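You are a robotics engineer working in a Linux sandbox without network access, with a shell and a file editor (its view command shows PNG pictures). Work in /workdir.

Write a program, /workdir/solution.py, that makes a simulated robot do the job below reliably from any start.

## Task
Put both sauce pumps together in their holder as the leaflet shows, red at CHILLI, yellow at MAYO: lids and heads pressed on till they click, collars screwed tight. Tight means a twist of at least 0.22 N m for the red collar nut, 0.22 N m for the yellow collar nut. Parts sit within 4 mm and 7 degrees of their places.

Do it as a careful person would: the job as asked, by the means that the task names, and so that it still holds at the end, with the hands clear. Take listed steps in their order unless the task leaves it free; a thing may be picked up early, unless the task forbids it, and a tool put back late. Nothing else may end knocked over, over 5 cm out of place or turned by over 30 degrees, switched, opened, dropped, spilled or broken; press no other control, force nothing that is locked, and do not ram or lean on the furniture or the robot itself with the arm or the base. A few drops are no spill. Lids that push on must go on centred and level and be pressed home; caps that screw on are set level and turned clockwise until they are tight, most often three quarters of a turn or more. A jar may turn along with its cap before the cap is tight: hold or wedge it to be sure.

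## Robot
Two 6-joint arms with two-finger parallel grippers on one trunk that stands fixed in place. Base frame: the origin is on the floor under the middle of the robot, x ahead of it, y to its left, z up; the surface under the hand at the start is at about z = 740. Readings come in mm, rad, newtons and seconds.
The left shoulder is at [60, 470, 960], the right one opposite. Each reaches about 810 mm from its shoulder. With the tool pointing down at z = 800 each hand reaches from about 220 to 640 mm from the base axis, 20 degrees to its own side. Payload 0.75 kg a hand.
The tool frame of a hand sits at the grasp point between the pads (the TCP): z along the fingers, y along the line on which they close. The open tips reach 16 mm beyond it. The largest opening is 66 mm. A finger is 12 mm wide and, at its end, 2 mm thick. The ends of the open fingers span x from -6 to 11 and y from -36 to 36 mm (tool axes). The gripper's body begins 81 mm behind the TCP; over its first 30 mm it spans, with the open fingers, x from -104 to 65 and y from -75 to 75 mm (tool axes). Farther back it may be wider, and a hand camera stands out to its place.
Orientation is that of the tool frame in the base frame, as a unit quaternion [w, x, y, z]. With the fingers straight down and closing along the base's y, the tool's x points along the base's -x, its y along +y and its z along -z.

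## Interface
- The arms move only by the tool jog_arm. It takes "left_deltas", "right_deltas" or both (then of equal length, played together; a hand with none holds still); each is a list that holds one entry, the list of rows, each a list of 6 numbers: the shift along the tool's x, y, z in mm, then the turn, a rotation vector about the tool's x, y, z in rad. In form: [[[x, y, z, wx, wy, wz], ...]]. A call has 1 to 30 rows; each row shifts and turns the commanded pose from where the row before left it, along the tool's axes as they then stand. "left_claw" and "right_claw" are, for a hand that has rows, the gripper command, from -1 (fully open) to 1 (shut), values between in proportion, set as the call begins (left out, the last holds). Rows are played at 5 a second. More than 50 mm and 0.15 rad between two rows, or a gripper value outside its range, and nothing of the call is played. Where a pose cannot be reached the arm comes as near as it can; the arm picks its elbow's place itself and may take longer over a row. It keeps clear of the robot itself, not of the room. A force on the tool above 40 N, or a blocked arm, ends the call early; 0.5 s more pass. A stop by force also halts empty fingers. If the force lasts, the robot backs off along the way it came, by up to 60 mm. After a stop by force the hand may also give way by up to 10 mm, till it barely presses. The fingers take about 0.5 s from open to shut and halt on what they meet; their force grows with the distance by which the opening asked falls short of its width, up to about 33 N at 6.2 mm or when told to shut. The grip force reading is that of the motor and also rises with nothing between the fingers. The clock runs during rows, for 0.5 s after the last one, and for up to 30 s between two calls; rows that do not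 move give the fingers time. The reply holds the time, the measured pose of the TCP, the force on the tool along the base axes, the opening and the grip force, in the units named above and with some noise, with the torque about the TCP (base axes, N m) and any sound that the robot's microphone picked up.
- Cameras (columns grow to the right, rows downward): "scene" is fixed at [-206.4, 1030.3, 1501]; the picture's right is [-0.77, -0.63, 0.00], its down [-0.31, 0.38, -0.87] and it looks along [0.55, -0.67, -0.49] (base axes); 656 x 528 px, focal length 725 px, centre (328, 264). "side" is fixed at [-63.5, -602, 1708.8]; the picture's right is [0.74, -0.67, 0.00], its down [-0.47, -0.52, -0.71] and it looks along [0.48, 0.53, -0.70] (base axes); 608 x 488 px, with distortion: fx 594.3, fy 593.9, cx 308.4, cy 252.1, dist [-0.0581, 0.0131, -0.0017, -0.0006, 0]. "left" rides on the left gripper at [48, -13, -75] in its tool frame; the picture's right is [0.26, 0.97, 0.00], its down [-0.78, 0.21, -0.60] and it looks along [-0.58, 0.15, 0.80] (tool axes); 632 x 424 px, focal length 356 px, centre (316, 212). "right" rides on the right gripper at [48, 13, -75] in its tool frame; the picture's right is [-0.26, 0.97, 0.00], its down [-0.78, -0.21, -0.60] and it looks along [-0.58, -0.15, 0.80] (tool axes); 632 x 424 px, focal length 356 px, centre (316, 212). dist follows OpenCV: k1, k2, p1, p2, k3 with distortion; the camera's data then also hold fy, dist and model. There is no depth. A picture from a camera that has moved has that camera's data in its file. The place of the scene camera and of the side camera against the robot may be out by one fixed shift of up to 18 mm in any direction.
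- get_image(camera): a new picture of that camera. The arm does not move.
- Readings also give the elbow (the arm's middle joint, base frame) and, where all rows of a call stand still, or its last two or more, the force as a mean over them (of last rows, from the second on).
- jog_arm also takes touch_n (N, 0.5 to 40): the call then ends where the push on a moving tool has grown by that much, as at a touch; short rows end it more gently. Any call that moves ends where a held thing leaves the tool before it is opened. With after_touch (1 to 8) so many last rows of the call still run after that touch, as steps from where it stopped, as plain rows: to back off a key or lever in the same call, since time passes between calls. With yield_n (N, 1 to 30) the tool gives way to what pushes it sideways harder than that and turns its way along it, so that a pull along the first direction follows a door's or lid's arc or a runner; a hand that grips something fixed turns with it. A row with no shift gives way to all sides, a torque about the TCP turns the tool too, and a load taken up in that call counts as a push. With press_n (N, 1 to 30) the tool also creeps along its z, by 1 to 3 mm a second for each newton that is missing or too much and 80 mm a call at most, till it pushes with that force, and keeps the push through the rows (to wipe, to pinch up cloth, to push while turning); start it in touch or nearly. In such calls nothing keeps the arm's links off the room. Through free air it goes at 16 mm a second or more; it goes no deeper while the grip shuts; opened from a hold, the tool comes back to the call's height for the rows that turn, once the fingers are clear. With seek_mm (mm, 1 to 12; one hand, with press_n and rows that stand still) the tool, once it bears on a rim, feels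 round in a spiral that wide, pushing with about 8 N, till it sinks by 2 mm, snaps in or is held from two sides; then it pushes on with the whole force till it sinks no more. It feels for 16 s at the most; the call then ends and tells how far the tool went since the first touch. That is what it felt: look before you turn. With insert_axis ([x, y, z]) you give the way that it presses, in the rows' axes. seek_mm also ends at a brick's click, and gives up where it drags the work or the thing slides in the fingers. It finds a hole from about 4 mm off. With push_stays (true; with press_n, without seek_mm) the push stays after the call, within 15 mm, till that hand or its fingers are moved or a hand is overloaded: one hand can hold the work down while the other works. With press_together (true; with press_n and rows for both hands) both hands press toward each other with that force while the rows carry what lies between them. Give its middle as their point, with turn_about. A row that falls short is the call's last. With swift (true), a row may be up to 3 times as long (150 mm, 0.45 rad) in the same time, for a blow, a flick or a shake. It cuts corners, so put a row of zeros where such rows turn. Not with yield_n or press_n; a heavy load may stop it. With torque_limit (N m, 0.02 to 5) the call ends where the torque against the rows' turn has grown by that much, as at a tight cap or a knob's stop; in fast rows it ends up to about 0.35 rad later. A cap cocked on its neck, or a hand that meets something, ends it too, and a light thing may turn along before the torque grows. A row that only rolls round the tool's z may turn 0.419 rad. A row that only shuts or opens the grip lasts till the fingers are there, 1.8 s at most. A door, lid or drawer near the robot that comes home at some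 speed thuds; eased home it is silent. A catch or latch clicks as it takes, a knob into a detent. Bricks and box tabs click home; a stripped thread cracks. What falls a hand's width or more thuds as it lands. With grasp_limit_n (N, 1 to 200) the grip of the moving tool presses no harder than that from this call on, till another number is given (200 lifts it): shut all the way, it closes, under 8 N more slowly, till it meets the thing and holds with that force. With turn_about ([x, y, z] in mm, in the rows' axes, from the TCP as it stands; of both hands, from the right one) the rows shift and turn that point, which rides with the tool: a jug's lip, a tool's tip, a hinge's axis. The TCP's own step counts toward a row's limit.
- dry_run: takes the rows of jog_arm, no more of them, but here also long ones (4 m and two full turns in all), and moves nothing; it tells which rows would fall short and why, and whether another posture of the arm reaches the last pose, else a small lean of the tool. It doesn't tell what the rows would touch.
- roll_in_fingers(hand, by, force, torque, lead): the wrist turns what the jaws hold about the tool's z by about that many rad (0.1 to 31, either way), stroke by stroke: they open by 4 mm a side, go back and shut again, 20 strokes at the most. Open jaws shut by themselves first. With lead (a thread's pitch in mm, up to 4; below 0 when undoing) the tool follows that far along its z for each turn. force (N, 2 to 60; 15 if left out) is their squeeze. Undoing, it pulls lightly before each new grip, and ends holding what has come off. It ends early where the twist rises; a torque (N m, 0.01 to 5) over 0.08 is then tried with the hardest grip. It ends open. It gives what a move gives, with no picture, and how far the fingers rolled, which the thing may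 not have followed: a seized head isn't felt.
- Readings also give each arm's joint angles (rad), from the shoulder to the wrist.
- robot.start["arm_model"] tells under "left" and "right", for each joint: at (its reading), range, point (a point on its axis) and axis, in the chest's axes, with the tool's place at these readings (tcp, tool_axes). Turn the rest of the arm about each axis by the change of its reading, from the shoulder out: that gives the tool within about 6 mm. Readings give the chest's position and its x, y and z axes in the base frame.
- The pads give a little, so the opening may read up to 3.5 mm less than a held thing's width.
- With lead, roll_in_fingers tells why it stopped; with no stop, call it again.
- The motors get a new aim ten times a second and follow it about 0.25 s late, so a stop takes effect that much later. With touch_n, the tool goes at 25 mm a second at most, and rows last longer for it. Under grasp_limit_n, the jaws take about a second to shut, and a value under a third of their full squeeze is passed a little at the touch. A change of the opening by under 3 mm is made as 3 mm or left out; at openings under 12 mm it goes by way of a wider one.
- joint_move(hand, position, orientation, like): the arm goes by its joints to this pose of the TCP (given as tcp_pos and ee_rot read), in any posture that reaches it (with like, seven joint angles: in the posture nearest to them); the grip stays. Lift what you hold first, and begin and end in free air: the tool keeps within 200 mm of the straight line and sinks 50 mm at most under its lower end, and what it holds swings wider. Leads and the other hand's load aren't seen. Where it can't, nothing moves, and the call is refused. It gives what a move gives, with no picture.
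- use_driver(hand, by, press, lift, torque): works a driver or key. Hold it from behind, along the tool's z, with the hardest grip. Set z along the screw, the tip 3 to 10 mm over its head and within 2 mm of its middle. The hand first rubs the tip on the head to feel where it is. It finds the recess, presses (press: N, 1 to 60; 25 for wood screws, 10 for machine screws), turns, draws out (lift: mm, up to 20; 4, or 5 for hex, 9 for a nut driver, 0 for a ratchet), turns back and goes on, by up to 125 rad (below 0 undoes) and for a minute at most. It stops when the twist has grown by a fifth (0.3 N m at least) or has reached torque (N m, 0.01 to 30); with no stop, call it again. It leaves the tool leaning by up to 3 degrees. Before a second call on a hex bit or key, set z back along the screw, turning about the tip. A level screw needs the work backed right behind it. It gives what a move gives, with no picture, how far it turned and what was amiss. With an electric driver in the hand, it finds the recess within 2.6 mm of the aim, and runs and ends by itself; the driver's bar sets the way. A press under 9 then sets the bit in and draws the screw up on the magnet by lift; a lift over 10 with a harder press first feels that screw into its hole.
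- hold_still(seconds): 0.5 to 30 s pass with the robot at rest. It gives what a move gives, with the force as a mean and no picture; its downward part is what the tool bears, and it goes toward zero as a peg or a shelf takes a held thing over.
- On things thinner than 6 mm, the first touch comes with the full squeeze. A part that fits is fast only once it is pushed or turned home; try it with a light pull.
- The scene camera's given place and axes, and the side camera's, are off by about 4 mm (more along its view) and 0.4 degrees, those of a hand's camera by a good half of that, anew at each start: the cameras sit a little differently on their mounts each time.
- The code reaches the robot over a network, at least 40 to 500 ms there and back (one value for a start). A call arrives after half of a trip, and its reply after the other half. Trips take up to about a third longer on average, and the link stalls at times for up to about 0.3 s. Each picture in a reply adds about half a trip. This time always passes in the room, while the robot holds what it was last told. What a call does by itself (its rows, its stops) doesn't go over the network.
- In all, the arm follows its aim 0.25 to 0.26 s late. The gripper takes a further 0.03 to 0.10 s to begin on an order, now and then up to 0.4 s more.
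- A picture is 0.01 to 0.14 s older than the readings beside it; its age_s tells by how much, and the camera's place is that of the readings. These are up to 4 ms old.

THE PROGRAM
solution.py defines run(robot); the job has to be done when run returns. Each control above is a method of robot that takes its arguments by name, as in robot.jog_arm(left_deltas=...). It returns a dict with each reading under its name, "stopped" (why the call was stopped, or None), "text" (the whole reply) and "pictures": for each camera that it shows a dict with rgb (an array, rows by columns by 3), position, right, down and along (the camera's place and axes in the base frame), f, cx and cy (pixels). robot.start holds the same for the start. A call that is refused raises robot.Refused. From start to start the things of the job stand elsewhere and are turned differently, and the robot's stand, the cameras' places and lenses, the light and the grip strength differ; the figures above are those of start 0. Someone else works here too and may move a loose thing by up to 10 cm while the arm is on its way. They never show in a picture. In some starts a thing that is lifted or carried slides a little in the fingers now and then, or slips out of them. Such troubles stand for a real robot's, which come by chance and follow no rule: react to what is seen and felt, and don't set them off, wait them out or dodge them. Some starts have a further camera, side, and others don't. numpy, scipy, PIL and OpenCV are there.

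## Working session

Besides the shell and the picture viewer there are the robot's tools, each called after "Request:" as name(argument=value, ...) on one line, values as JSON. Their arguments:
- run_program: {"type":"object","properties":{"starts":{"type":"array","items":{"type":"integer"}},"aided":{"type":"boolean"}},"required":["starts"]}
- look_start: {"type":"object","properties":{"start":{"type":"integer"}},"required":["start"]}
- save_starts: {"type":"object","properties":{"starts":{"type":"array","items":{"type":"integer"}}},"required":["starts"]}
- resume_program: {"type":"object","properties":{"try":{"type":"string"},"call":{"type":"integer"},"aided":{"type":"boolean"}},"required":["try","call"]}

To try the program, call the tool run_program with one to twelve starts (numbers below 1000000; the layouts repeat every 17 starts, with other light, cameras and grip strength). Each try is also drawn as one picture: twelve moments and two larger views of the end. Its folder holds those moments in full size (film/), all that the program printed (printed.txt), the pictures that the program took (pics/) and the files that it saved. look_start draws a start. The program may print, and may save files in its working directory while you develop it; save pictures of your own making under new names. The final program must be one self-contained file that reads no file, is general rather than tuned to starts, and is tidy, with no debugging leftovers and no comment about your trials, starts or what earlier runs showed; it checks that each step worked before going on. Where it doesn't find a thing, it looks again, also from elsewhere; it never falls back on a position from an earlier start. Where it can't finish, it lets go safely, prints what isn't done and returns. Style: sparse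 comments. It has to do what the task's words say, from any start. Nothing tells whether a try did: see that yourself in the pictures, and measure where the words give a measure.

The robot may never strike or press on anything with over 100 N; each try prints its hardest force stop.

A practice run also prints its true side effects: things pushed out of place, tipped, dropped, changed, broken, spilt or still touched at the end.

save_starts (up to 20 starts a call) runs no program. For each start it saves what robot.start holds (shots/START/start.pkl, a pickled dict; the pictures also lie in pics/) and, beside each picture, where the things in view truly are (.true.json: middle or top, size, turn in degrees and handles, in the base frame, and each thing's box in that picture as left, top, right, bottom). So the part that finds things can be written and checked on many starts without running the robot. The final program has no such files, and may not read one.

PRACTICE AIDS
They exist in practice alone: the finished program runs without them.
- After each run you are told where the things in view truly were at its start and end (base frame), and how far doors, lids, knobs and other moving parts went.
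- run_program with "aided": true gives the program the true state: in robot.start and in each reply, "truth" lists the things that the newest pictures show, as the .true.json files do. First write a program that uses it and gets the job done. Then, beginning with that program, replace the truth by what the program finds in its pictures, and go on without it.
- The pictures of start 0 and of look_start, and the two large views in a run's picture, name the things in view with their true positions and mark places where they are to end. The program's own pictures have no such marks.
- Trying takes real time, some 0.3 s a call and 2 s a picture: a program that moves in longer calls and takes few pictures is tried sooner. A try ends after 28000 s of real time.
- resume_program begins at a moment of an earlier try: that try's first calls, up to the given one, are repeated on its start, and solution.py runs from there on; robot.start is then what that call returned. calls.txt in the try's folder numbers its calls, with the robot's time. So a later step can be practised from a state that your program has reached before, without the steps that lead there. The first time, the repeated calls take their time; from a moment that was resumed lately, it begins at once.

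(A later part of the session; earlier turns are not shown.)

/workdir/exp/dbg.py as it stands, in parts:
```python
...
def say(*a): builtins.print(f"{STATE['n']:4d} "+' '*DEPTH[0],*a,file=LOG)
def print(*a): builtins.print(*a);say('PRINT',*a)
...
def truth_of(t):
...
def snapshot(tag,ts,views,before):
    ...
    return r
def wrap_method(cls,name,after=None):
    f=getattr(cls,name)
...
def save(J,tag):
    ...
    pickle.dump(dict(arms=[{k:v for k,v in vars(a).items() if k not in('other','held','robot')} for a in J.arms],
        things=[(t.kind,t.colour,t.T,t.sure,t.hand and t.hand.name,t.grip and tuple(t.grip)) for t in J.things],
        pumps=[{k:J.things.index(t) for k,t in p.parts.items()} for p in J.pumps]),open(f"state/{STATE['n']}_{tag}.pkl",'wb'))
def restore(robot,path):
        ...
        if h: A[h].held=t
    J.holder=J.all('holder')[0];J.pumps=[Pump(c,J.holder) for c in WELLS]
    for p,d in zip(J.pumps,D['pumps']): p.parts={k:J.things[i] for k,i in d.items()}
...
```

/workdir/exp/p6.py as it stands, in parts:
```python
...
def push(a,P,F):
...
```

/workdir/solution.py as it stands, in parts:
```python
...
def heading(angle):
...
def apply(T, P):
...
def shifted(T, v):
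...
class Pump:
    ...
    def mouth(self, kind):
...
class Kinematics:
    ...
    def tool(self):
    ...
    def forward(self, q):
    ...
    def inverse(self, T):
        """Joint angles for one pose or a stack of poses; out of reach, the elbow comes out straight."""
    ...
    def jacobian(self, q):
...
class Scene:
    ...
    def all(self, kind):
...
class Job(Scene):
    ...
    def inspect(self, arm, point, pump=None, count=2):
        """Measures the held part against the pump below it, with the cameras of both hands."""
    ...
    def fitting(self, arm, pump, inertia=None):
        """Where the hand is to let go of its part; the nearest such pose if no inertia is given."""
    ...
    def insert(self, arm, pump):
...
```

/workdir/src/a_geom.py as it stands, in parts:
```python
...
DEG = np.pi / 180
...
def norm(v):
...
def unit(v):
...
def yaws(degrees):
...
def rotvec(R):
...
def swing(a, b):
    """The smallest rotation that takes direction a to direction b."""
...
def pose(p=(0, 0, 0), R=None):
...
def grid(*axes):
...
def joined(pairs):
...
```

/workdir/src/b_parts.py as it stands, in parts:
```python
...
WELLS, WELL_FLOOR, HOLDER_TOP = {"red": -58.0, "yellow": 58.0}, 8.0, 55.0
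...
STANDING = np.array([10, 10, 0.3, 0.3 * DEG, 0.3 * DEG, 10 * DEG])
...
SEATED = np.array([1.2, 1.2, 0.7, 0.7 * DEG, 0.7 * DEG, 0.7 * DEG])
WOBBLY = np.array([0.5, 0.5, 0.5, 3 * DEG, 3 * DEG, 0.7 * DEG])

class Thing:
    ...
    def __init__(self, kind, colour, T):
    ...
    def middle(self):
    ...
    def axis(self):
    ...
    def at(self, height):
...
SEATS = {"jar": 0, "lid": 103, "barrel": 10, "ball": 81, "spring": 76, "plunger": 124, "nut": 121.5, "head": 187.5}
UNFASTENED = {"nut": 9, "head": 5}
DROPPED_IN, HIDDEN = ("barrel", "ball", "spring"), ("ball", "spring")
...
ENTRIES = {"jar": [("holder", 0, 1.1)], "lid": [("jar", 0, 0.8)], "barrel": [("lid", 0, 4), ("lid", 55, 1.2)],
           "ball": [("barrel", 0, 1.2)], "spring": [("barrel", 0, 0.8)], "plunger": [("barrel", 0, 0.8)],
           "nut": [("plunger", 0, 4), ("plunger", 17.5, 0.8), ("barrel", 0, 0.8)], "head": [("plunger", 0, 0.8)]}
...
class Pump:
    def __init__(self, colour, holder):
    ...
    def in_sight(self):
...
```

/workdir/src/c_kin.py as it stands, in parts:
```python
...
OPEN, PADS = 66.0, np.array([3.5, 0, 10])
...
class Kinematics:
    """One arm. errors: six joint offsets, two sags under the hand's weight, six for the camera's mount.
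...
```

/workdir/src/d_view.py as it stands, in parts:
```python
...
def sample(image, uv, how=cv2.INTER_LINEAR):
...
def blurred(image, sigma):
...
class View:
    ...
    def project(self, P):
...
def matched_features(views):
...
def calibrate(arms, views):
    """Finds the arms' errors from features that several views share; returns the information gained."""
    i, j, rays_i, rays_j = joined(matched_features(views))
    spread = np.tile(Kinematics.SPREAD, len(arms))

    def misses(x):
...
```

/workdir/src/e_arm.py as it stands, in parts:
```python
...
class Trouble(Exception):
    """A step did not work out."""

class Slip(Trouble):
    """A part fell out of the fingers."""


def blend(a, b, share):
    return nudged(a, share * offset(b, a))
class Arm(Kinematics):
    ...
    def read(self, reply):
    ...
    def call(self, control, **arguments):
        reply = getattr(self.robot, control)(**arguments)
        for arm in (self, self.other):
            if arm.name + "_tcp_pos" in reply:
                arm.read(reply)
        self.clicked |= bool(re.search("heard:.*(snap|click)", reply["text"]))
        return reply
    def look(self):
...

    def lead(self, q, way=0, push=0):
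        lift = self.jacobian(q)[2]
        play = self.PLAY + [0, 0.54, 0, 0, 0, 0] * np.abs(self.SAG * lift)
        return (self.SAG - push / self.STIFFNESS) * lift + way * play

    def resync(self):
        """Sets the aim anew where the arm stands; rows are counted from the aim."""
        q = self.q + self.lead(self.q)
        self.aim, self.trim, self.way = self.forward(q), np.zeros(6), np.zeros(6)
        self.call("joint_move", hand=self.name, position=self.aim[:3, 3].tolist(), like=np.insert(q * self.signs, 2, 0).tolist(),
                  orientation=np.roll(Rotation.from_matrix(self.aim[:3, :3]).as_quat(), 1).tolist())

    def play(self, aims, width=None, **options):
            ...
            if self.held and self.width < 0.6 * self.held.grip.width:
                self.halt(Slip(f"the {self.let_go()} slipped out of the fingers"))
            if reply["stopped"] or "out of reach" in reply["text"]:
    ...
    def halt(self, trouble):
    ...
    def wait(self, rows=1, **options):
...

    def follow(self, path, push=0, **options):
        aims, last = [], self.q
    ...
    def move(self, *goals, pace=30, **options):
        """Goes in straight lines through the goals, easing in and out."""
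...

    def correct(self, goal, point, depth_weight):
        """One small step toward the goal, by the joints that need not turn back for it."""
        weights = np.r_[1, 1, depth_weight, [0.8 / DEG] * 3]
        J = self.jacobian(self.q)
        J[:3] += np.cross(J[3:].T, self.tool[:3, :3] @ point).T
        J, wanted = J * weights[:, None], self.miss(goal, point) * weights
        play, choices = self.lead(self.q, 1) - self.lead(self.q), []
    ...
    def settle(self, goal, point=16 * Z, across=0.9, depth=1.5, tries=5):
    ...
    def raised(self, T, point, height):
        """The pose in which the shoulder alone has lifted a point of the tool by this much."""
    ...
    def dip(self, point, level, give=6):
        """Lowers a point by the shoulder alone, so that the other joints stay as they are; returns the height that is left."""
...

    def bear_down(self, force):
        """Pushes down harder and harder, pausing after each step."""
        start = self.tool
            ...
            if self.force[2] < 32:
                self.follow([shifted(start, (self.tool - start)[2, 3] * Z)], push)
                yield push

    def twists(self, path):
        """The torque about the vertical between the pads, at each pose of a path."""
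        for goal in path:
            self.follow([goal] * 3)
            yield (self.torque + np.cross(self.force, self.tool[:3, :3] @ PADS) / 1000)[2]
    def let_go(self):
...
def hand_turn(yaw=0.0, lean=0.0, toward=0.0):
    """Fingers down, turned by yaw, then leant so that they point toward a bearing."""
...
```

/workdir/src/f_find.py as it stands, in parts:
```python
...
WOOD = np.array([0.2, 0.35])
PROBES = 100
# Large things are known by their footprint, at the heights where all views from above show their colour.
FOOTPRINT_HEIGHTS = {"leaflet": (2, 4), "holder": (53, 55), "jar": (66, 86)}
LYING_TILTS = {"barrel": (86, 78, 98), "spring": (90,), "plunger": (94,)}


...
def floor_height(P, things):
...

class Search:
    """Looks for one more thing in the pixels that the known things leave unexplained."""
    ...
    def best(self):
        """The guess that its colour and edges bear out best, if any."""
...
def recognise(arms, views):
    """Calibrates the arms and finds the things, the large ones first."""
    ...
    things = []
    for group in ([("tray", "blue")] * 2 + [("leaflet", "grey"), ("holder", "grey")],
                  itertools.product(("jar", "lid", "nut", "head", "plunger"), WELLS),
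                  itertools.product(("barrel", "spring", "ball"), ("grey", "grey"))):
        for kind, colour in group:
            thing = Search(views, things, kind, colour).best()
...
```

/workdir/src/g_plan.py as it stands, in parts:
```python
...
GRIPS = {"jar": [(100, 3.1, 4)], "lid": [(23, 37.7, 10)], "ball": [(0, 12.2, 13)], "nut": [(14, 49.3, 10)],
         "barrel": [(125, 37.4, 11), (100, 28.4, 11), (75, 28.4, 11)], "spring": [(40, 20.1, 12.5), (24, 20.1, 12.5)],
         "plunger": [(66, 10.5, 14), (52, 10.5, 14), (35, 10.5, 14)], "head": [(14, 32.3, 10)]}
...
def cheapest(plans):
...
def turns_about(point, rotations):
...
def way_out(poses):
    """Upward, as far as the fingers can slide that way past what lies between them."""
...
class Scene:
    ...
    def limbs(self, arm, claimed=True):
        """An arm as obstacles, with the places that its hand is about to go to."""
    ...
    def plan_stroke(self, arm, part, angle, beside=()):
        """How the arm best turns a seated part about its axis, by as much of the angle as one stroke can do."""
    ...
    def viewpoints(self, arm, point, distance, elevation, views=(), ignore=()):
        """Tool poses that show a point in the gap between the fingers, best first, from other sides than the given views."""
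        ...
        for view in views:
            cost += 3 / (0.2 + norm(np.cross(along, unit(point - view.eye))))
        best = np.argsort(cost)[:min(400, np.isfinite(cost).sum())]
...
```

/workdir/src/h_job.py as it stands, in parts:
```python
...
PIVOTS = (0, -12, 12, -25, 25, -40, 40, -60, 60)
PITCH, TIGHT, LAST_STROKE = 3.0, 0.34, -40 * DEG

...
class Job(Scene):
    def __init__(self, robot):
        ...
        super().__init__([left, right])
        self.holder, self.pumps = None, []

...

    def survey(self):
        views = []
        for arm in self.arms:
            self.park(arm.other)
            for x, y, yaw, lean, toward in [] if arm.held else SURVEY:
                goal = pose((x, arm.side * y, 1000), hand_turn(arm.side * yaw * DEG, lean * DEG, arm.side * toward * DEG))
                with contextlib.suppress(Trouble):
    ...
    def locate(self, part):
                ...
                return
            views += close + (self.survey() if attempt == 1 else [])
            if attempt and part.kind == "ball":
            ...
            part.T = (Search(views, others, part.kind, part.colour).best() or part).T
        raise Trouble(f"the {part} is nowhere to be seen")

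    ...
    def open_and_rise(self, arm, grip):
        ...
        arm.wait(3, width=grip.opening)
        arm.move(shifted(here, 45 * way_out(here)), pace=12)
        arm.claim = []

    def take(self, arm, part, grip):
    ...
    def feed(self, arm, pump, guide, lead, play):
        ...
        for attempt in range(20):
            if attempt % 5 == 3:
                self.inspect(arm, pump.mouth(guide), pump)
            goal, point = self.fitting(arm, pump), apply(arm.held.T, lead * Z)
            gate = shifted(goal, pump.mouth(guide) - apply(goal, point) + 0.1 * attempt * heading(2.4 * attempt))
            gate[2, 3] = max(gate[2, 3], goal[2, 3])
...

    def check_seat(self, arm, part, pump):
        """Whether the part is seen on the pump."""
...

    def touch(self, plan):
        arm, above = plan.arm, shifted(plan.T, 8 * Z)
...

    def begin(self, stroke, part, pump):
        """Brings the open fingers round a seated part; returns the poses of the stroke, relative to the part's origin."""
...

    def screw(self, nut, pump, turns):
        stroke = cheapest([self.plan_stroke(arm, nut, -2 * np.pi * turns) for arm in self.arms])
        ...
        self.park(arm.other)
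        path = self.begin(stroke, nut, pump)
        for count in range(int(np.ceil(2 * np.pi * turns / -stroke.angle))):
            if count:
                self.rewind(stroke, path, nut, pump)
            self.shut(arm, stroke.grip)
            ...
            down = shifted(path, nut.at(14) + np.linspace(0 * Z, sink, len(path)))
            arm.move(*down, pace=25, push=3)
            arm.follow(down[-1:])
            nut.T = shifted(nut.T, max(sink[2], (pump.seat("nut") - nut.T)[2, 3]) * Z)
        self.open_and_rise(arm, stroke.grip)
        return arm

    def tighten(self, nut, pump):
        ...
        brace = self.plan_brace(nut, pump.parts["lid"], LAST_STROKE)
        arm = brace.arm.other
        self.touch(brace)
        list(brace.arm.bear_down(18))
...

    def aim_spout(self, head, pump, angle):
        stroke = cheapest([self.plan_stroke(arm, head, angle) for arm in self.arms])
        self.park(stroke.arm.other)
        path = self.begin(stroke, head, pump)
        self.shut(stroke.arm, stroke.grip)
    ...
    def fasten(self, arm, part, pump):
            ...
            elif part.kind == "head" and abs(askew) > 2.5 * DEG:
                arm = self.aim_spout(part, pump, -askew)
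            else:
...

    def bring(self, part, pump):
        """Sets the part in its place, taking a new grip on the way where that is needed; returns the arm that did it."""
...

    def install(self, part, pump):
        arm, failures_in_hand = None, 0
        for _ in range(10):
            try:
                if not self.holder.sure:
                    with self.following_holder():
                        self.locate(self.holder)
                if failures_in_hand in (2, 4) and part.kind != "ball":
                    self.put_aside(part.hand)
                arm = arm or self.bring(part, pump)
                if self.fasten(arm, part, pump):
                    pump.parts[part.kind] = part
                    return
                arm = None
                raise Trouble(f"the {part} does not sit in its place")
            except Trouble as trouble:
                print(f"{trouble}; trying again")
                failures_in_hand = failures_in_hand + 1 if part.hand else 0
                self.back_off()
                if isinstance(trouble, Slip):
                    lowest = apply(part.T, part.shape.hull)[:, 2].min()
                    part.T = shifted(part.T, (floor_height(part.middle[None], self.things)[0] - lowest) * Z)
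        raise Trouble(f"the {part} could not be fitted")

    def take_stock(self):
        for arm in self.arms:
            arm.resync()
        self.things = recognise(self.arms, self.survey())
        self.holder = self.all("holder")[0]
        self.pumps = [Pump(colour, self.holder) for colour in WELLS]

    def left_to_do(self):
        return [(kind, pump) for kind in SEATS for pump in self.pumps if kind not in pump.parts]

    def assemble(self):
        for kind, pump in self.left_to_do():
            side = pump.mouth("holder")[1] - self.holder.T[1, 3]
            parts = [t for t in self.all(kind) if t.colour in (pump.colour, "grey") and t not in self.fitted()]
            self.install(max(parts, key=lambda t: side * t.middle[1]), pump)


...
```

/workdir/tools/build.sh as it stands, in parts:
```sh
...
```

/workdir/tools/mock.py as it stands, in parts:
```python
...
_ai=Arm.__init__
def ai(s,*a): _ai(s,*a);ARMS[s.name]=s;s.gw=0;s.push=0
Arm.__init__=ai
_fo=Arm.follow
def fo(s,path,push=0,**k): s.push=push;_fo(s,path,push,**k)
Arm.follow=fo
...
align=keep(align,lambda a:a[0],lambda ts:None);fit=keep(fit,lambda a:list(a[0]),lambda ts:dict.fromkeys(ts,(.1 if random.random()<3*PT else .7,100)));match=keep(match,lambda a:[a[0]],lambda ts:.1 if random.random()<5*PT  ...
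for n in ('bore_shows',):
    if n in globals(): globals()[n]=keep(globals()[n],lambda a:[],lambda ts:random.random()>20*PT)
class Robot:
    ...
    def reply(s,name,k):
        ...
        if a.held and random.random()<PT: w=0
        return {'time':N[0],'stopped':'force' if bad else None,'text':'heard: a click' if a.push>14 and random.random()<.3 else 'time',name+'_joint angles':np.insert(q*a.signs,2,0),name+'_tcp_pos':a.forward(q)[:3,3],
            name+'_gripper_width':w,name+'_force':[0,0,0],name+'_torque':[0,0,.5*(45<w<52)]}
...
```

```bash
cd /workdir && python3 - <<'E'
import sys,re
sys.path.insert(0,'tools'); from sub import sub
# ---- arm
sub('src/e_arm.py','''        reply = getattr(self.robot, control)(**arguments)
''','''        try:
            reply = getattr(self.robot, control)(**arguments)
        except self.robot.Refused as refusal:
            raise Trouble(refusal) from refusal
''')
sub('src/e_arm.py','''    def lead(self, q, way=0, push=0):
        lift = self.jacobian(q)[2]
        play = self.PLAY + [0, 0.54, 0, 0, 0, 0] * np.abs(self.SAG * lift)
        return (self.SAG - push / self.STIFFNESS) * lift + way * play
''','''    def lead(self, q, way=0, push=0 * Z):
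        levers = self.jacobian(q)[:3]
        play = self.PLAY + [0, 0.54, 0, 0, 0, 0] * np.abs(self.SAG * levers[2])
        return self.SAG * levers[2] + push @ levers / self.STIFFNESS + way * play
''')
sub('src/e_arm.py','''        self.aim, self.trim, self.way = self.forward(q), np.zeros(6), np.zeros(6)
        self.call("joint_move", hand=self.name, position=self.aim[:3, 3].tolist(), like=np.insert(q * self.signs, 2, 0).tolist(),
                  orientation=np.roll(Rotation.from_matrix(self.aim[:3, :3]).as_quat(), 1).tolist())
''','''        self.aim, self.trim, self.way, aim = self.forward(self.q), np.zeros(6), np.zeros(6), self.forward(q)
        self.call("joint_move", hand=self.name, position=aim[:3, 3].tolist(), like=np.insert(q * self.signs, 2, 0).tolist(),
                  orientation=np.roll(Rotation.from_matrix(aim[:3, :3]).as_quat(), 1).tolist())
        self.aim = aim
''')
sub('src/e_arm.py','def follow(self, path, push=0, **options)','def follow(self, path, push=0 * Z, **options)')
sub('src/e_arm.py','''    def bear_down(self, force):
        """Pushes down harder and harder, pausing after each step."""''','''    def stir(self, point, radius):
        """Rubs a point round in widening circles with the wrist; returns how far it sank."""
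        aim, before, turns = self.inverse(self.aim), apply(self.tool, point)[2], np.linspace(0, 3.5, 28)
        circles = heading(2 * np.pi * turns)[:, :2] * np.interp(turns, [0, 3, 3.5], [1.5, radius, 0])[:, None]
        self.play(aim + circles @ np.linalg.pinv(self.motion(point)[:2] * [0.3, 0, 0.3, 1, 1, 0]).T)
        return before - apply(self.tool, point)[2]

    def bear_down(self, force, slant=0):
        """Pushes down harder and harder, pausing after each step."""''')
sub('src/e_arm.py','[2, 3] * Z)], push)','[2, 3] * Z)], push * (slant - Z))')
sub('src/e_arm.py','''        J = self.jacobian(self.q)
        J[:3] += np.cross(J[3:].T, self.tool[:3, :3] @ point).T
        J, wanted = J * weights[:, None]''','''        J, wanted = self.motion(point) * weights[:, None]''')
sub('src/e_arm.py','''    def correct(self''','''    def motion(self, point):
        """How a point of the tool moves and turns with each joint."""
        J = self.jacobian(self.q)
        J[:3] += np.cross(J[3:].T, self.tool[:3, :3] @ point).T
        return J

    def correct(self''')
sub('exp/dbg.py',"things=[(t.kind,t.colour,t.T,t.sure,t.hand and t.hand.name,t.grip and tuple(t.grip)) for t in J.things],","things=[(t.kind,t.colour,t.T,t.sure,t.hand and t.hand.name,t.grip and tuple(t.grip)) for t in J.things],fast=[t.fast for t in J.things],")
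sub('exp/dbg.py',"    J.holder=J.all('holder')[0]","    for t,f in zip(J.things,D.get('fast',())): t.fast=f\n    J.holder=J.all('holder')[0]")
sub('tools/mock.py','s.push=0\n','s.push=0*Z\n');sub('tools/mock.py','push=0,**k','push=0*Z,**k')
E
ls runs/035_start3/state runs/035_start11/state | tr '\n' ' '
cat > exp/stir.py <<'E'
def _run(robot):
    s=os.getcwd().split('start')[-1];J=restore(robot,f'runs/035_start{s}/state/'+{'3':'285','11':'223'}[s]+'_feed.pkl')
    arm=next(a for a in J.arms if a.held);pump=J.pumps[0];part=arm.held
    J.inspect(arm,pump.mouth('jar'),pump)
    trials=[(r,a,R) for R in (4.5,6) for r,a in ((2,0),(2,2.1),(2,4.2),(3,1),(3,3.1),(3,5.2))]+[(3,0,0),(3,2,0)]
    for r,a,R in trials:
        goal,point=J.fitting(arm,pump),part.T[:3,3]
        gate=shifted(goal,pump.mouth('jar')-apply(goal,point)+r*heading(a));above=arm.raised(gate,point,7)
        arm.move(above,pace=8);arm.settle(above,point,across=.8,depth=2.5)
        left=arm.dip(point,apply(gate,point)[2]-4);z=arm.tool[2,3];jar=pump.parts['jar'];b=truth_of(jar)
        if left>3:
            if R: arm.stir(point,R)
            else:
                rep=arm.call('jog_arm',**{arm.name+'_deltas':[[[0]*6]*3]},press_n=8,seek_mm=4,insert_axis=(-arm.aim[2,:3]).tolist());say(rep['text'][:400]);arm.resync()
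        say('RESULT',r,a,R,f'left {left:.1f} sank {z-arm.tool[2,3]:.1f}',arm.force,truth_of(part),'jar',b,truth_of(jar),'holder',truth_of(J.holder))
        if arm.clicked: break
        arm.move(arm.raised(gate,point,13),pace=8)
        if left<3 or z-arm.tool[2,3]>-11.5: J.inspect(arm,pump.mouth('jar'),pump,count=0)
E
tools/build.sh exp/dbg.py exp/stir.py; python3 -c "import ast;ast.parse(open('solution.py').read())"; grep -n "^import\|^from" solution.py; python3 -c "
exec(open('tools/dev.py').read())
S=scene(114);a=S.arms[0];a.aim=a.forward(a.q);a.play=lambda x:print(np.array([a.forward(q)[:3,3]-a.aim[:3,3] for q in x])[::3]);a.stir(30*Z,5)"
```

```text
runs/035_start11/state: 1012_feed.pkl 101_insert.pkl 1040_fasten.pkl 1046_install.pkl 1057_insert.pkl 1073_feed.pkl 1078_feed.pkl 1085_feed.pkl 1100_fasten.pkl 116_feed.pkl 1224_tighten.pkl 131_fasten.pkl 1367_tighten.pkl 140_install.pkl 1504_tighten.pkl 155_insert.pkl 1637_tighten.pkl 170_feed.pkl 1771_tighten.pkl 1897_tighten.pkl 190_fasten.pkl 195_install.pkl 2040_tighten.pkl 208_insert.pkl 2153_fasten.pkl 2160_tighten.pkl 223_feed.pkl 2295_tighten.pkl 2432_tighten.pkl 2558_tighten.pkl 2641_install.pkl 2656_insert.pkl 2671_feed.pkl 2676_feed.pkl 2682_feed.pkl 2693_fasten.pkl 2834_tighten.pkl 2841_fasten.pkl 410_insert.pkl 426_feed.pkl 444_fasten.pkl 450_install.pkl 467_insert.pkl 483_feed.pkl 537_fasten.pkl 542_install.pkl 555_insert.pkl 570_feed.pkl 574_feed.pkl 591_fasten.pkl 601_install.pkl 620_insert.pkl 635_feed.pkl 638_feed.pkl 653_fasten.pkl 659_install.pkl 684_insert.pkl 699_feed.pkl 705_fasten.pkl 713_install.pkl 738_insert.pkl 756_feed.pkl 760_fasten.pkl 767_install.pkl 780_insert.pkl 796_feed.pkl 816_fasten.pkl 826_install.pkl 840_insert.pkl 869_feed.pkl 86_install.pkl 883_fasten.pkl 890_install.pkl 935_insert.pkl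 949_feed.pkl 974_fasten.pkl 982_install.pkl 996_insert.pkl  runs/035_start3/state: 1021_insert.pkl 1038_feed.pkl 1042_fasten.pkl 1047_install.pkl 1071_insert.pkl 108_feed.pkl 1090_feed.pkl 1105_fasten.pkl 1108_install.pkl 1128_insert.pkl 197_fasten.pkl 203_install.pkl 217_insert.pkl 231_feed.pkl 245_fasten.pkl 254_install.pkl 267_insert.pkl 285_feed.pkl 467_insert.pkl 485_feed.pkl 700_insert.pkl 717_feed.pkl 739_fasten.pkl 745_install.pkl 761_insert.pkl 778_feed.pkl 832_fasten.pkl 837_install.pkl 854_insert.pkl 85_install.pkl 869_feed.pkl 872_feed.pkl 885_fasten.pkl 894_install.pkl 951_insert.pkl 95_insert.pkl 969_feed.pkl 973_feed.pkl 986_fasten.pkl 994_install.pkl 2:import os
6:import collections
7:import contextlib
8:import functools
9:import itertools
10:import re
12:import cv2
13:import numpy as np
14:from scipy import ndimage
15:from scipy.sparse.csgraph import dijkstra
16:from scipy.spatial.transform import Rotation
1922:import pickle, sys, time, traceback, builtins, resource
[[ 1.62 -0.    0.59]
 [-1.62  1.43 -0.55]
 [ 0.45 -2.7   0.14]
 [ 1.53  2.82  0.6 ]
 [-3.36 -1.28 -1.19]
 [ 3.82 -1.48  1.39]
 [-2.3   4.16 -0.73]
 [-0.89 -5.24 -0.34]
 [ 3.2   2.85  1.22]
 [-0.    0.    0.  ]]
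```

Request:
resume_program(try="035_start3", call=285, aided=true)

```text
start 3: the program ran to its end; ended at 638 s after 132 calls; force stops 0; side effects: sp lid red is still touched; picture: runs/036_start3/film.png
truly, at the start (base frame, mm): twin pump holder middle [489.0, -72.0, 767.0], turned 18.0 degrees; red banded jar middle [711.0, 421.0, 803.0], turned -90.0 degrees; pump barrel middle [593.0, 461.0, 772.0], turned -168.0 degrees; valve ball middle [533.0, 213.0, 747.0], turned -150.0 degrees; return spring middle [637.0, 281.0, 772.0], turned -173.0 degrees; red plunger middle [616.0, -325.0, 786.0], turned -90.0 degrees; yellow banded jar middle [711.0, -269.0, 803.0], turned -90.0 degrees; pump barrel middle [616.0, -255.0, 812.0], turned -90.0 degrees; valve ball middle [464.0, -316.0, 764.0], turned 62.0 degrees; return spring middle [605.0, -473.0, 750.0], turned 177.0 degrees; yellow plunger middle [579.0, 327.0, 786.0], turned 168.0 degrees; red jar lid middle [711.0, -381.0, 762.0], turned -90.0 degrees; red collar nut middle [516.0, 433.0, 759.0], turned -90.0 degrees; red spout head middle [433.0, 228.0, 753.0], turned 57.0 degrees; yellow jar lid middle [711.0, 309.0, 762.0], turned -90.0 degrees; yellow collar nut middle [550.0, -284.0, 759.0], turned -12.0 degrees
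truly, at the end (base frame, mm): twin pump holder middle [489.0, -72.0, 767.0], turned 18.0 degrees; red banded jar middle [435.0, -87.0, 803.0], turned -152.0 degrees; pump barrel middle [593.0, 461.0, 772.0], turned -168.0 degrees; valve ball middle [533.0, 213.0, 747.0], turned -150.0 degrees; return spring middle [637.0, 281.0, 772.0], turned -173.0 degrees; red plunger middle [616.0, -325.0, 786.0], turned -90.0 degrees; yellow banded jar middle [545.0, -53.0, 803.0], turned -88.0 degrees; pump barrel middle [616.0, -255.0, 812.0], turned -90.0 degrees; return spring middle [605.0, -473.0, 750.0], turned 177.0 degrees; yellow plunger middle [579.0, 327.0, 786.0], turned 168.0 degrees; red jar lid middle [435.0, -85.0, 885.0], turned -96.0 degrees; red collar nut middle [516.0, 433.0, 759.0], turned -90.0 degrees; red spout head middle [433.0, 228.0, 753.0], turned 57.0 degrees; yellow jar lid middle [711.0, 309.0, 762.0], turned -90.0 degrees; yellow collar nut middle [550.0, -284.0, 759.0], turned -12.0 degrees; yellow spout head middle [308.0, -372.0, 753.0], turned -91.0 degrees
```

```bash
cd /workdir && grep "RESULT\|!!\|sank\|seek" runs/036_start3/log.txt | sed 's/truth d//g;s/  */ /g' | cut -c1-260
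```

```text
 304 RESULT 2 0 4.5 left 1.2 sank 0.0 [-2.5 -1.1 7.2] [-0.2 -0.5 1.1] y-94 t5 jar [-0.5 -0.6 0.3] y-145 t0 [-0.5 -0.6 0.3] y-145 t0 holder [-0.2 -0. 0.4] y18 t0
 312 RESULT 2 2.1 4.5 left 0.8 sank 0.0 [-1.9 -3.8 -0.1] [ 0.2 -1.1 -0. ] y-95 t0 jar [-0.5 -1. 0.8] y-145 t0 [-0.5 -1. 0.8] y-145 t0 holder [ 0.7 -0.8 0.4] y18 t0
 323 RESULT 2 4.2 4.5 left 4.8 sank -0.0 [-0.2 -0.8 7.6] [ 0.3 -1.3 0.3] y-95 t1 jar [-2. -0.7 1.1] y-145 t0 [-2. -0.7 1.1] y-145 t0 holder [ 0.3 -0.8 0.4] y18 t0
 333 RESULT 3 1 4.5 left 4.6 sank -0.2 [ 0.7 -0.2 2.8] [ 1.3 -0.9 0.5] y-95 t1 jar [-1.5 0.7 1.2] y-146 t0 [-1.5 0.7 1.2] y-146 t0 holder [ 1.1 -0.4 0.4] y18 t0
 339 RESULT 3 3.1 4.5 left 4.5 sank 5.4 [0.4 0. 4.3] [ 1.1 -1.1 0.2] y-94 t0 jar [-1.5 0.7 1.2] y-146 t0 [-1.5 0.7 1.2] y-146 t0 holder [ 1.1 -0.4 0.4] y18 t0
 345 RESULT 3 5.2 4.5 left 4.5 sank -0.4 [1. 0. 4.3] [ 1. -1.1 0.4] y-95 t1 jar [-1.5 0.7 1.2] y-146 t0 [-1.5 -0.3 1.2] y-146 t0 holder [ 1.1 -0.4 0.4] y18 t0
 352 RESULT 2 0 6 left 4.6 sank 0.0 [2.3 1.3 3.4] [ 1.2 -1.3 0.7] y-95 t1 jar [-1.5 -0.3 1.2] y-146 t0 [-1.5 0.7 1.2] y-147 t0 holder [ 1.1 -0.4 0.4] y18 t0
 359 RESULT 2 2.1 6 left 4.4 sank 0.7 [-1.3 -1.4 4.6] [ 0.8 -1.1 0.6] y-95 t2 jar [-1.5 0.7 1.2] y-147 t0 [-1.5 2.7 2.2] y-149 t2 holder [ 1.1 -0.4 0.4] y18 t0
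 369 RESULT 2 4.2 6 left 4.7 sank -0.0 [-0.9 0.5 7.2] [ 0.5 -0.7 0.6] y-95 t0 jar [-1.5 2.7 1.2] y-149 t1 [-1.5 2.7 1.2] y-149 t0 holder [ 1.1 -0.4 0.4] y18 t0
 379 RESULT 3 1 6 left 4.4 sank 0.2 [1. 1.9 3.6] [ 1.5 -1.5 1.2] y-96 t1 jar [-1.1 0.1 1.3] y-149 t0 [-2.1 0.1 1.3] y-150 t0 holder [ 1.1 -0.5 0.4] y18 t0
 387 RESULT 3 3.1 6 left 3.8 sank 3.7 [-0.2 -0.9 4. ] [ 0.8 -1.3 1.2] y-96 t4 jar [-2.1 -0.9 1.3] y-150 t0 [-1.1 -1.9 1.3] y-152 t1 holder [ 1.1 -0.5 0.4] y18 t0
 393 RESULT 3 5.2 6 left 3.8 sank -0.6 [2.2 2.3 6.1] [ 1.7 -1.7 0.9] y-96 t5 jar [-1.1 -2.9 1.3] y-151 t0 [-1.1 -2.9 1.3] y-150 t0 holder [ 1.1 -0.5 0.4] y18 t0
 399 !! right jog_arm None ['the right tool went since the first touch: [0.1, 0.0, -0.4]'] [442.2 -83.9 888.7] 37.2
 400 RESULT 3 0 0 left 4.6 sank 0.7 [ 0.5 -0.5 1.9] [ 1.7 -1.5 1.4] y-96 t5 jar [-1.1 -2.9 1.3] y-150 t0 [-2.1 -0.9 1.3] y-153 t0 holder [ 1.1 -0.5 0.4] y18 t0
 411 !! right jog_arm None ['the right tool went since the first touch: [0.1, -2.7, -0.9]'] [438.4 -84.5 888.5] 37.2
 412 RESULT 3 2 0 left 4.4 sank 0.7 [-1.9 -1.7 2.5] [-0.4 -1. 0.5] y-99 t2 jar [-1.1 0.2 1.2] y-153 t1 [-1.1 0.2 2.2] y-153 t2 holder [ 1.3 -0.5 0.4] y18 t0
```

```bash
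cd /workdir && python3 - <<'E'
import sys,re
sys.path.insert(0,'tools'); from sub import sub
def block(f,a,b,new):
    s=open(f).read();i=s.index(a);j=s.index(b,i) if b else len(s);open(f,'w').write(s[:i]+new+s[j:])
H='src/h_job.py'
block('src/e_arm.py','    def stir(','    def bear_down','')
sub('src/e_arm.py','''    def twists(self, path):''','''    def twists(self, path, push=0 * Z):''')
sub('src/e_arm.py','self.follow([goal] * 3)','self.follow([goal] * 3, push)')
sub(H,'PITCH, TIGHT, LAST_STROKE = 3.0, 0.34, -40 * DEG','PITCH, TIGHT, LAST_STROKE = 3.0, 0.32, -30 * DEG')
sub(H,'''    def survey(self):
        views = []''','''    def survey(self):
        """Pictures of the whole table, each time from somewhat other places."""
        views, aside = [], next(self.asides)''')
sub(H,'goal = pose((x, arm.side * y, 1000), hand_turn(arm.side * yaw * DEG,','goal = pose((x, arm.side * (y + aside), 1000 + abs(aside)), hand_turn(arm.side * (yaw + aside) * DEG,')
sub(H,'self.holder, self.pumps = None, []','self.holder, self.pumps, self.asides = None, [], itertools.cycle((0, 30, -30))')
sub(H,'self.survey() if attempt == 1 else []','self.survey() if attempt in (1, 3) else []')
sub(H,'''        arm.move(shifted(here, 45 * way_out(here)), pace=12)
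        arm.claim = []
''','''        arm.move(shifted(here, 45 * way_out(here)), pace=12)
        arm.claim, arm.drift = [], 0 * Z
''')
sub(H,'''            arm.claim = []
            with''','''            arm.claim, arm.drift = [], 0 * Z
            with''')
sub(H,'if attempt % 5 == 3:','if attempt % 4 == 3:')
sub(H,'0.1 * attempt * heading','0.07 * attempt * heading')
block(H,'    def check_seat(','    def touch(','''    def check_bore(self, arm, part, pump):
        """Whether a ball or a spring is seen down in the barrel; a hand's shadow may hide it."""
        for distance in (130, 150, 200, 240):
            self.park(arm.other)
            for view in self.look_at(arm, pump.mouth("barrel"), distance, 90 * DEG, ignore=pump.in_sight()):
                self.track(pump, [view], part, SEATED / 100)
                if gleams(part.kind, pump.parts["barrel"], view):
                    return True
            arm = arm.other
        return False

    def check_seat(self, arm, part, pump):
        """Whether the part is seen on the pump."""
        if part.kind in DROPPED_IN:
            part.T = pump.seat(part.kind)
        if part.kind in HIDDEN:
            return self.check_bore(arm, part, pump)
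        views = [arm.look()]
        for _ in range(3):
            views = self.look_at(arm.other, part.at(part.shape.high[2] - 10), 160 + part.shape.reach, 10 * DEG, views, [part, *pump.in_sight()])
            self.confirm(part, JUST_SET, views)
            self.track(pump, views, part, JUST_SET)
            if self.confirm(part, JUST_SET, views) and part.axis[2] > np.cos(6 * DEG):
                return True
        return False

''')
sub('src/b_parts.py','WOBBLY =','JUST_SET = np.array([3, 3, 3, 2 * DEG, 2 * DEG, 8 * DEG])\nWOBBLY =')
sub('src/f_find.py','class Search:','''def gleams(kind, barrel, view):
    """Whether a view down a barrel shows the glint of a ball, or the bright ring of a spring's top coil."""
    height, radii = (77, np.arange(0, 4.6, 0.5)) if kind == "ball" else (113, np.arange(8.5, 10.6, 0.5))
    plane = barrel.at(height) + grid(*[np.arange(-15, 15.1, 0.5)] * 2, [0]).reshape(61, 61, 3)
    shade = np.log(sample(blurred(view.rgb.mean(2), 0.7), view.project(plane)) + 25)
    thin = cv2.morphologyEx(shade, cv2.MORPH_TOPHAT, cv2.getStructuringElement(cv2.MORPH_ELLIPSE, (7, 7)))
    spokes = sample(thin, 30 + 2 * np.multiply.outer(radii, heading(np.arange(0, 360, 10) * DEG)[:, :2])).max(0)
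    return np.quantile(spokes, 0.95 if kind == "ball" else 0.5) > 0.08


class Search:''')
sub(H,'''        self.park(arm.other)
        self.travel(arm, shifted(plan.T, 36 * Z), plan.width)''','''        self.park(arm.other)
        self.park(arm)
        self.travel(arm, shifted(plan.T, 36 * Z), plan.width)''')
block(H,'    def begin(','    def screw(','''    def begin(self, stroke, part):
        """Brings the open fingers round a seated part; returns the poses of the stroke, relative to where it is gripped."""
        arm, start = stroke.arm, shifted(stroke.T, -part.at(14))
        self.travel(arm, shifted(stroke.T, 50 * Z))
        if not self.confirm(part, np.minimum(JUST_SET, STANDING) / [1, 1, 3, 3, 3, 30], [arm.look()]):
            raise Trouble(f"the {part} is no longer where it was")
        self.reach_round(arm, shifted(start, part.at(14)), stroke.grip)
        return pose_stack(yaws(np.linspace(0, stroke.angle / DEG, int(abs(stroke.angle) / (3 * DEG)) + 2))) @ start

    def rewind(self, arm, path):
        arm.wait(3, width=OPEN)
        arm.move(*path[::-1], pace=30)
        arm.settle(path[0], across=1.5, tries=3)

'''.replace('pose_stack(yaws(np.linspace(0, stroke.angle / DEG, int(abs(stroke.angle) / (3 * DEG)) + 2)))','turns_about(0 * Z, yaws(np.linspace(0, stroke.angle / DEG, int(abs(stroke.angle) / (3 * DEG)) + 2)))'))
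sub(H,'self.begin(stroke, nut, pump)','self.begin(stroke, nut)',2)
sub(H,'self.begin(stroke, head, pump)','self.begin(stroke, head)')
sub(H,'def aim_spout(self, head, pump, angle)','def aim_spout(self, head, angle)')
sub(H,'self.aim_spout(part, pump, -askew)','self.aim_spout(part, -askew)')
sub(H,'''            if count:
                self.rewind(stroke, path, nut, pump)''','''            if count:
                self.rewind(arm, shifted(path, nut.at(14)))''')
sub(H,'pace=25, push=3)','pace=25, push=-3 * Z)')
block(H,'        arm = brace.arm.other\n','        self.open_and_rise(arm, stroke.grip)\n        self.park(arm)','''        arm, outward = brace.arm.other, unit((brace.T[:3, 3] - nut.at(0)) * [1, 1, 0])
        self.touch(brace)
        list(brace.arm.bear_down(21, 0.12 * np.cross(Z, outward) - 0.1 * outward))
        stroke = cheapest([self.plan_stroke(arm, nut, LAST_STROKE, self.limbs(brace.arm))])
        path = shifted(self.begin(stroke, nut), nut.at(14))
        friction = list(arm.twists(path))
        for _ in range(6):
            self.rewind(arm, path)
            self.shut(arm, stroke.grip)
            felt = np.zeros(2)
            for reading, idle in zip(arm.twists(path, -5 * Z), friction):
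                felt = np.r_[felt, reading - idle]
                if felt[-3:].mean() > TIGHT + 0.05 or (felt > 0.18).sum() > 6:
                    break
            twist = np.convolve(felt, np.ones(3) / 3).max()
            if twist > TIGHT or (felt > 0.18).sum() > 3:
                break
''')
block(H,'    def install(',None,'''    def install(self, part, pump):
        """arm is the one that has set the part in its place, for as long as it is thought to be there."""
        arm, failures_in_hand = None, 0
        for _ in range(12):
            try:
                if not self.holder.sure:
                    with self.following_holder():
                        self.locate(self.holder)
                if failures_in_hand in (2, 4) and part.kind != "ball":
                    self.put_aside(part.hand)
                arm = arm or self.bring(part, pump)
                if self.fasten(arm, part, pump):
                    pump.parts[part.kind] = part
                    return
                arm = None
                self.let_fall(part)
                raise Trouble(f"the {part} does not sit in its place")
            except Trouble as trouble:
                print(f"{trouble}; trying again")
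                failures_in_hand = failures_in_hand + 1 if part.hand else 0
                self.back_off()
                if isinstance(trouble, Slip):
                    seat = shifted(pump.seat(part.kind), UNFASTENED.get(part.kind, 0) * Z)
                    if norm((part.T - seat)[:2, 3]) < 6:
                        arm, part.T = trouble.arm, pose(seat[:3, 3], part.T[:3, :3])
                    else:
                        self.let_fall(part)
        raise Trouble(f"the {part} could not be fitted")

    def take_stock(self):
        views = []
        for arm in self.arms:
            arm.resync()
        for _ in range(3):
            views = views[-len(SURVEY) * 2:] + self.survey()
            self.things = recognise(self.arms, views)
            if len(self.things) == sum(map(len, STOCK)):
                break
        if not self.all("holder"):
            raise Trouble("the holder is nowhere to be seen")
        self.holder = self.all("holder")[0]
        self.pumps = [Pump(colour, self.holder) for colour in WELLS]

    def pick(self, kind, pump):
        """The part for this pump; of two alike, the one on its side."""
        colour, side = pump.colour if kind in COLOURED else "grey", pump.mouth("holder")[1] - self.holder.T[1, 3]
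        for _ in range(3):
            parts = [t for t in self.all(kind) if t.colour == colour and t not in self.fitted()]
            if parts:
                return max(parts, key=lambda t: side * t.middle[1])
            self.things += filter(None, [Search(self.survey(), self.things, kind, colour).best()])
        raise Trouble(f"no {kind} for the {pump.colour} pump is to be seen")

    def assemble(self):
        for kind, pump in itertools.product(SEATS, self.pumps):
            if kind not in pump.parts:
                self.install(self.pick(kind, pump), pump)

    def clear_hands(self):
        self.back_off()
        for arm in self.arms * 2:
            with contextlib.suppress(Trouble):
                if arm.held:
                    self.put_aside(arm)
                self.park(arm)

    def report(self):
        for colour, pump in itertools.zip_longest(WELLS, self.pumps):
            missing = [kind for kind in SEATS if not pump or kind not in pump.parts]
            print(f"Not done on the {colour} pump: {', '.join(missing)}." if missing else f"The {colour} pump is assembled.")


def run(robot):
    job = Job(robot)
    try:
        job.take_stock()
        job.assemble()
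    except Trouble as trouble:
        print(f"Giving up: {trouble}.")
    job.clear_hands()
    job.report()
''')
sub(H,'''    def bring(self''','''    def let_fall(self, part):
        lowest = apply(part.T, part.shape.hull)[:, 2].min()
        part.T = shifted(part.T, (floor_height(part.middle[None], self.things)[0] - lowest) * Z)

    def bring(self''')
sub(H,'''                arm = None
                self.let_fall(part)
''','''                arm = None
''')
sub('src/e_arm.py','''    """A part fell out of the fingers."""
''','''    def __init__(self, arm):
        super().__init__(f"the {arm.let_go()} slipped out of the fingers")
        self.arm = arm
''')
sub('src/e_arm.py','self.halt(Slip(f"the {self.let_go()} slipped out of the fingers"))','self.halt(Slip(self))')
sub('src/f_find.py','''    for group in ([("tray", "blue")] * 2 + [("leaflet", "grey"), ("holder", "grey")],
                  itertools.product(("jar", "lid", "nut", "head", "plunger"), WELLS),
                  itertools.product(("barrel", "spring", "ball"), ("grey", "grey"))):
''','''    for group in STOCK:
''')
sub('src/f_find.py','PROBES = 100\n','''PROBES = 100
COLOURED = ("jar", "lid", "nut", "head", "plunger")
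STOCK = ([("tray", "blue"), ("tray", "blue"), ("leaflet", "grey"), ("holder", "grey")],
         [*itertools.product(COLOURED, WELLS)], [*itertools.product(("barrel", "spring", "ball"), ("grey", "grey"))])
''')
sub('src/g_plan.py','"spring": [(40, 20.1, 12.5), (24, 20.1, 12.5)]','"spring": [(38, 20.1, 12.5), (24, 20.1, 12.5)]')
sub('src/b_parts.py','"spring": [("barrel", 0, 0.8)]','"spring": [("barrel", -1, 0.8)]')
sub('tools/mock.py',"('bore_shows',)","('gleams',)")
sub('tools/mock.py',"a.push>14","-a.push[2]>14")
E
cat > exp/x.py <<'E'
_bo=Job.back_off;TR=[0]
def back_off(self,*a):
    TR[0]+=1
    if TR[0]>9 or STATE['n']>2600: raise SystemError('too many troubles')
    _bo(self,*a)
Job.back_off=back_off
E
cat > /tmp/g.py <<'E'
exec(open('tools/dev.py').read())
import inspect
s=open('src/f_find.py').read();exec(s[s.index('def gleams'):s.index('class Search')].replace(' > 0.08',''))
for f in [x for p in sys.argv[1:] for x in sorted(glob.glob(p))]:
    V,K,ts,D=load(f);b=[t for t in ts if t.kind=='barrel'][0]
    print(f.split('start')[1].replace('/dbg/',' ')[:8],ts[0].kind,'%.2f %.2f'%(gleams('ball',b,V[-1]),gleams('spring',b,V[-1])),end=' | ')
E
cp /tmp/g.py tools/gleam.py; python3 tools/gleam.py 'runs/035*/dbg/*check_seat_ball.pkl' 'runs/035*/dbg/*check_seat_spring.pkl'; tools/build.sh exp/dbg.py exp/x.py; (time python3 tools/mock.py 114) 2>&1 | tail -8
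```

```text
The red pump is assembled.
The yellow pump is assembled.
calls [1074, 168]

real	0m49.398s
user	0m48.827s
sys	0m0.448sTraceback (most recent call last):
  File "/workdir/tools/gleam.py", line 6, in <module>
    print(f.split('start')[1].replace('/dbg/',' ')[:8],ts[0].kind,'%.2f %.2f'%(gleams('ball',b,V[-1]),gleams('spring',b,V[-1])),end=' | ')
                                                                                               ~^^^^
IndexError: list index out of range
```

```bash
cd /workdir && sed -i 's/^    print(f.split/    if V: print(f.split/' tools/gleam.py; python3 tools/gleam.py 'runs/035*/dbg/*check_seat_ball.pkl' 'runs/035*/dbg/*check_seat_spring.pkl'; echo; cat > tools/borev.py <<'E'
exec(open('tools/dev.py').read())
for s in range(102,119):
    S=scene(s);H=S.all('holder')[0];P=[Pump(c,H) for c in WELLS];o=[]
    for p in P:
        for k in ('jar','lid','barrel'):
            t=[t for t in S.all(k) if t.colour in (p.colour,'grey') and all(t not in q.parts.values() for q in P)][0];t.T=p.seat(k);p.parts[k]=t
    for p in P:
        o.append(f"  {p.mouth('barrel')[:2].round()}")
        for a in S.arms:
            for d in (100,130,170):
                v=S.viewpoints(a,p.mouth('barrel'),d,90*DEG,(),p.in_sight());o.append(len(np.unique(v.round(1),axis=0)))
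            o.append('/')
    print(s%17,*o)
E
python3 tools/borev.py
```

```text
0 0625_c ball 0.84 0.02 | 11 0713_ ball 0.04 0.00 | 11 0767_ ball 0.49 0.00 | 12 0487_ ball 0.67 0.01 | 12 0534_ ball 0.68 0.01 | 3 1047_c ball 0.60 0.00 | 9 0684_c ball 0.55 0.01 | 0 0753_c spring 0.99 0.55 | 0 0803_c spring 1.08 0.67 | 11 0826_ spring 0.85 0.57 | 11 0890_ spring 0.72 0.42 | 12 0663_ spring 0.93 0.57 | 12 0707_ spring 0.91 0.59 | 9 0805_c spring 0.73 0.50 | 
0   [527.  75.] 5 12 11 / 0 0 0 /   [426. 133.] 0 12 12 / 0 0 0 /
1   [505. -65.] 0 0 0 / 5 12 12 /   [506.  51.] 5 12 11 / 0 0 0 /
2   [427. 125.] 0 12 12 / 0 0 0 /   [528.  68.] 5 12 12 / 0 0 0 /
3   [434. -87.] 1 1 0 / 1 12 12 /   [544. -53.] 0 0 0 / 7 9 4 /
4   [489. 157.] 1 12 12 / 0 0 0 /   [509.  43.] 5 12 10 / 0 0 0 /
5   [479. -19.] 7 10 4 / 5 12 12 /   [ 493. -134.] 0 0 0 / 2 12 12 /
6   [527. -64.] 0 0 0 / 6 12 9 /   [411. -61.] 7 9 4 / 1 12 12 /
7   [ 497. -144.] 0 0 0 / 1 12 12 /   [463. -33.] 7 10 4 / 4 12 12 /
8   [492.  19.] 6 12 7 / 7 8 3 /   [442. 124.] 0 12 12 / 0 0 0 /
9   [551.  -7.] 0 0 0 / 1 1 0 /   [ 550. -123.] 0 0 0 / 4 12 12 /
10   [493. 111.] 3 12 12 / 0 0 0 /   [448.   4.] 5 12 12 / 6 12 12 /
11   [475.  80.] 3 12 12 / 0 0 0 /   [425. -25.] 5 12 12 / 3 12 12 /
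12   [505.  79.] 4 12 12 / 0 0 0 /   [515. -37.] 0 0 0 / 6 12 7 /
13   [512.  40.] 5 12 7 / 0 0 0 /   [518. -76.] 0 0 0 / 5 12 12 /
14   [376.  43.] 1 12 12 / 5 12 12 /   [491.  33.] 5 12 12 / 4 4 1 /
15   [491.  91.] 3 12 12 / 0 0 0 /   [484. -25.] 7 7 3 / 5 12 12 /
16   [540. -53.] 0 0 0 / 6 12 6 /   [494.  53.] 5 12 12 / 1 1 0 /
```

```bash
cd /workdir && python3 - <<'E'
import sys,re
sys.path.insert(0,'tools'); from sub import sub
H='src/h_job.py'
sub('src/e_arm.py','''class Slip(Trouble):
    def __init__(self, arm):
        super().__init__(f"the {arm.let_go()} slipped out of the fingers")
        self.arm = arm
''','''class Lost(Trouble):
    """A part has gone from the fingers, or from sight."""
''')
sub('src/e_arm.py','self.halt(Slip(self))','self.halt(Lost(f"the {self.let_go()} slipped out of the fingers"))')
sub(H,'''        raise Trouble(f"the {part} is nowhere to be seen")''','''        raise Lost(f"the {part} is nowhere to be seen")''')
sub(H,'''                if isinstance(trouble, Slip):
                    seat = shifted(pump.seat(part.kind), UNFASTENED.get(part.kind, 0) * Z)
                    if norm((part.T - seat)[:2, 3]) < 6:
                        arm, part.T = trouble.arm, pose(seat[:3, 3], part.T[:3, :3])
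                    else:
                        self.let_fall(part)
''','''                if isinstance(trouble, Lost) and not arm:
                    arm = self.guess_landing(part, pump)
''')
sub(H,'''    def let_fall(self, part):
        lowest = apply(part.T, part.shape.hull)[:, 2].min()
        part.T = shifted(part.T, (floor_height(part.middle[None], self.things)[0] - lowest) * Z)
''','''    def guess_landing(self, part, pump):
        """A lost part is sought below where it was, else on the pump; for the latter, returns an arm to look with."""
        seat = shifted(pump.seat(part.kind), UNFASTENED.get(part.kind, 0) * Z)
        fall = apply(part.T, part.shape.hull)[:, 2].min() - floor_height(part.middle[None], self.things)[0]
        if fall > 15 and norm((part.T - seat)[:2, 3]) > 6:
            part.T = shifted(part.T, -fall * Z)
            return None
        part.T = pose(seat[:3, 3], swing(part.axis, Z) @ part.T[:3, :3])
        return min(self.arms, key=lambda arm: norm(arm.tool[:3, 3] - part.middle))
''')
sub(H,'''        for distance in (130, 150, 200, 240):
            self.park(arm.other)
            for view in self.look_at(arm, pump.mouth("barrel"), distance, 90 * DEG, ignore=pump.in_sight()):
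                self.track(pump, [view], part, SEATED / 100)
                if gleams(part.kind, pump.parts["barrel"], view):
                    return True
            arm = arm.other
        return False
''','''        views = []
        for distance, arm in itertools.product((130, 170, 110), (arm, arm.other)):
            self.park(arm.other)
            views = self.look_at(arm, pump.mouth("barrel"), distance, 85 * DEG, views, pump.in_sight())
            self.track(pump, views[-1:], part, SEATED / 100)
            if views and gleams(part.kind, pump.parts["barrel"], views[-1]):
                return True
        return False
''')
sub('src/f_find.py','else 0.5) > 0.08','else 0.5) > 0.17')
sub('src/g_plan.py','cost += 3 / (0.2 + norm(np.cross(along, unit(point - view.eye))))','cost += 3 / (0.2 + norm(np.cross(along, unit(point - view.eye)))) + 1 / (0.3 + norm(rotvec(R @ view.tool[:3, :3].T)))')
E
python3 - <<'E'
import sys
sys.path.insert(0,'/workdir/tools'); from sub import sub
sub('/workdir/src/d_view.py','''    i, j, rays_i, rays_j = joined(matched_features(views))
    spread = np.tile(Kinematics.SPREAD, len(arms))
''','''    pairs, spread = matched_features(views), np.tile(Kinematics.SPREAD, len(arms))
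    if not pairs:
        return np.diag(1 / spread ** 2)
    i, j, rays_i, rays_j = joined(pairs)
''')
sub('/workdir/exp/dbg.py',"def wrap_method(","""_gl=gleams
def gleams(k,b,v):
    q=np.quantile;o=[]
    def f(*a): o.append(q(*a));return o[-1]
    np.quantile=f
    try: _gl('ball',b,v);_gl('spring',b,v)
    finally: np.quantile=q
    say('gleams',k,[round(float(x),2) for x in o]);return _gl(k,b,v)
def wrap_method(""")
E
cat > exp/empty.py <<'E'
_inst=Job.install
def install(self,part,pump):
    _inst(self,part,pump)
    if part.kind=='barrel' and pump.colour=='red':
        for arm in self.arms:
            self.park(arm.other);v=self.look_at(arm,pump.mouth('barrel'),130,85*DEG,(),pump.in_sight())
            if v: gleams('empty',part,v[0]);snapshot('empty',[part],v,STATE['before']);break
Job.install=install
E
tools/build.sh exp/dbg.py exp/x.py exp/empty.py; python3 tools/mock.py 111 2>&1 | tail -3 & python3 tools/mock.py 114 0.01 1 2>&1 | tail -12; wait
```

```text
The red pump is assembled.
The yellow pump is assembled.
calls [1217, 173]
the red nut slipped out of the fingers; trying again
force; trying again
the yellow nut slipped out of the fingers; trying again
force; trying again
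force; trying again
the holder is no longer where it was; trying again
the yellow head is no longer where it was; trying again
force; trying again
force; trying again
The red pump is assembled.
The yellow pump is assembled.
calls [1394, 205]
```

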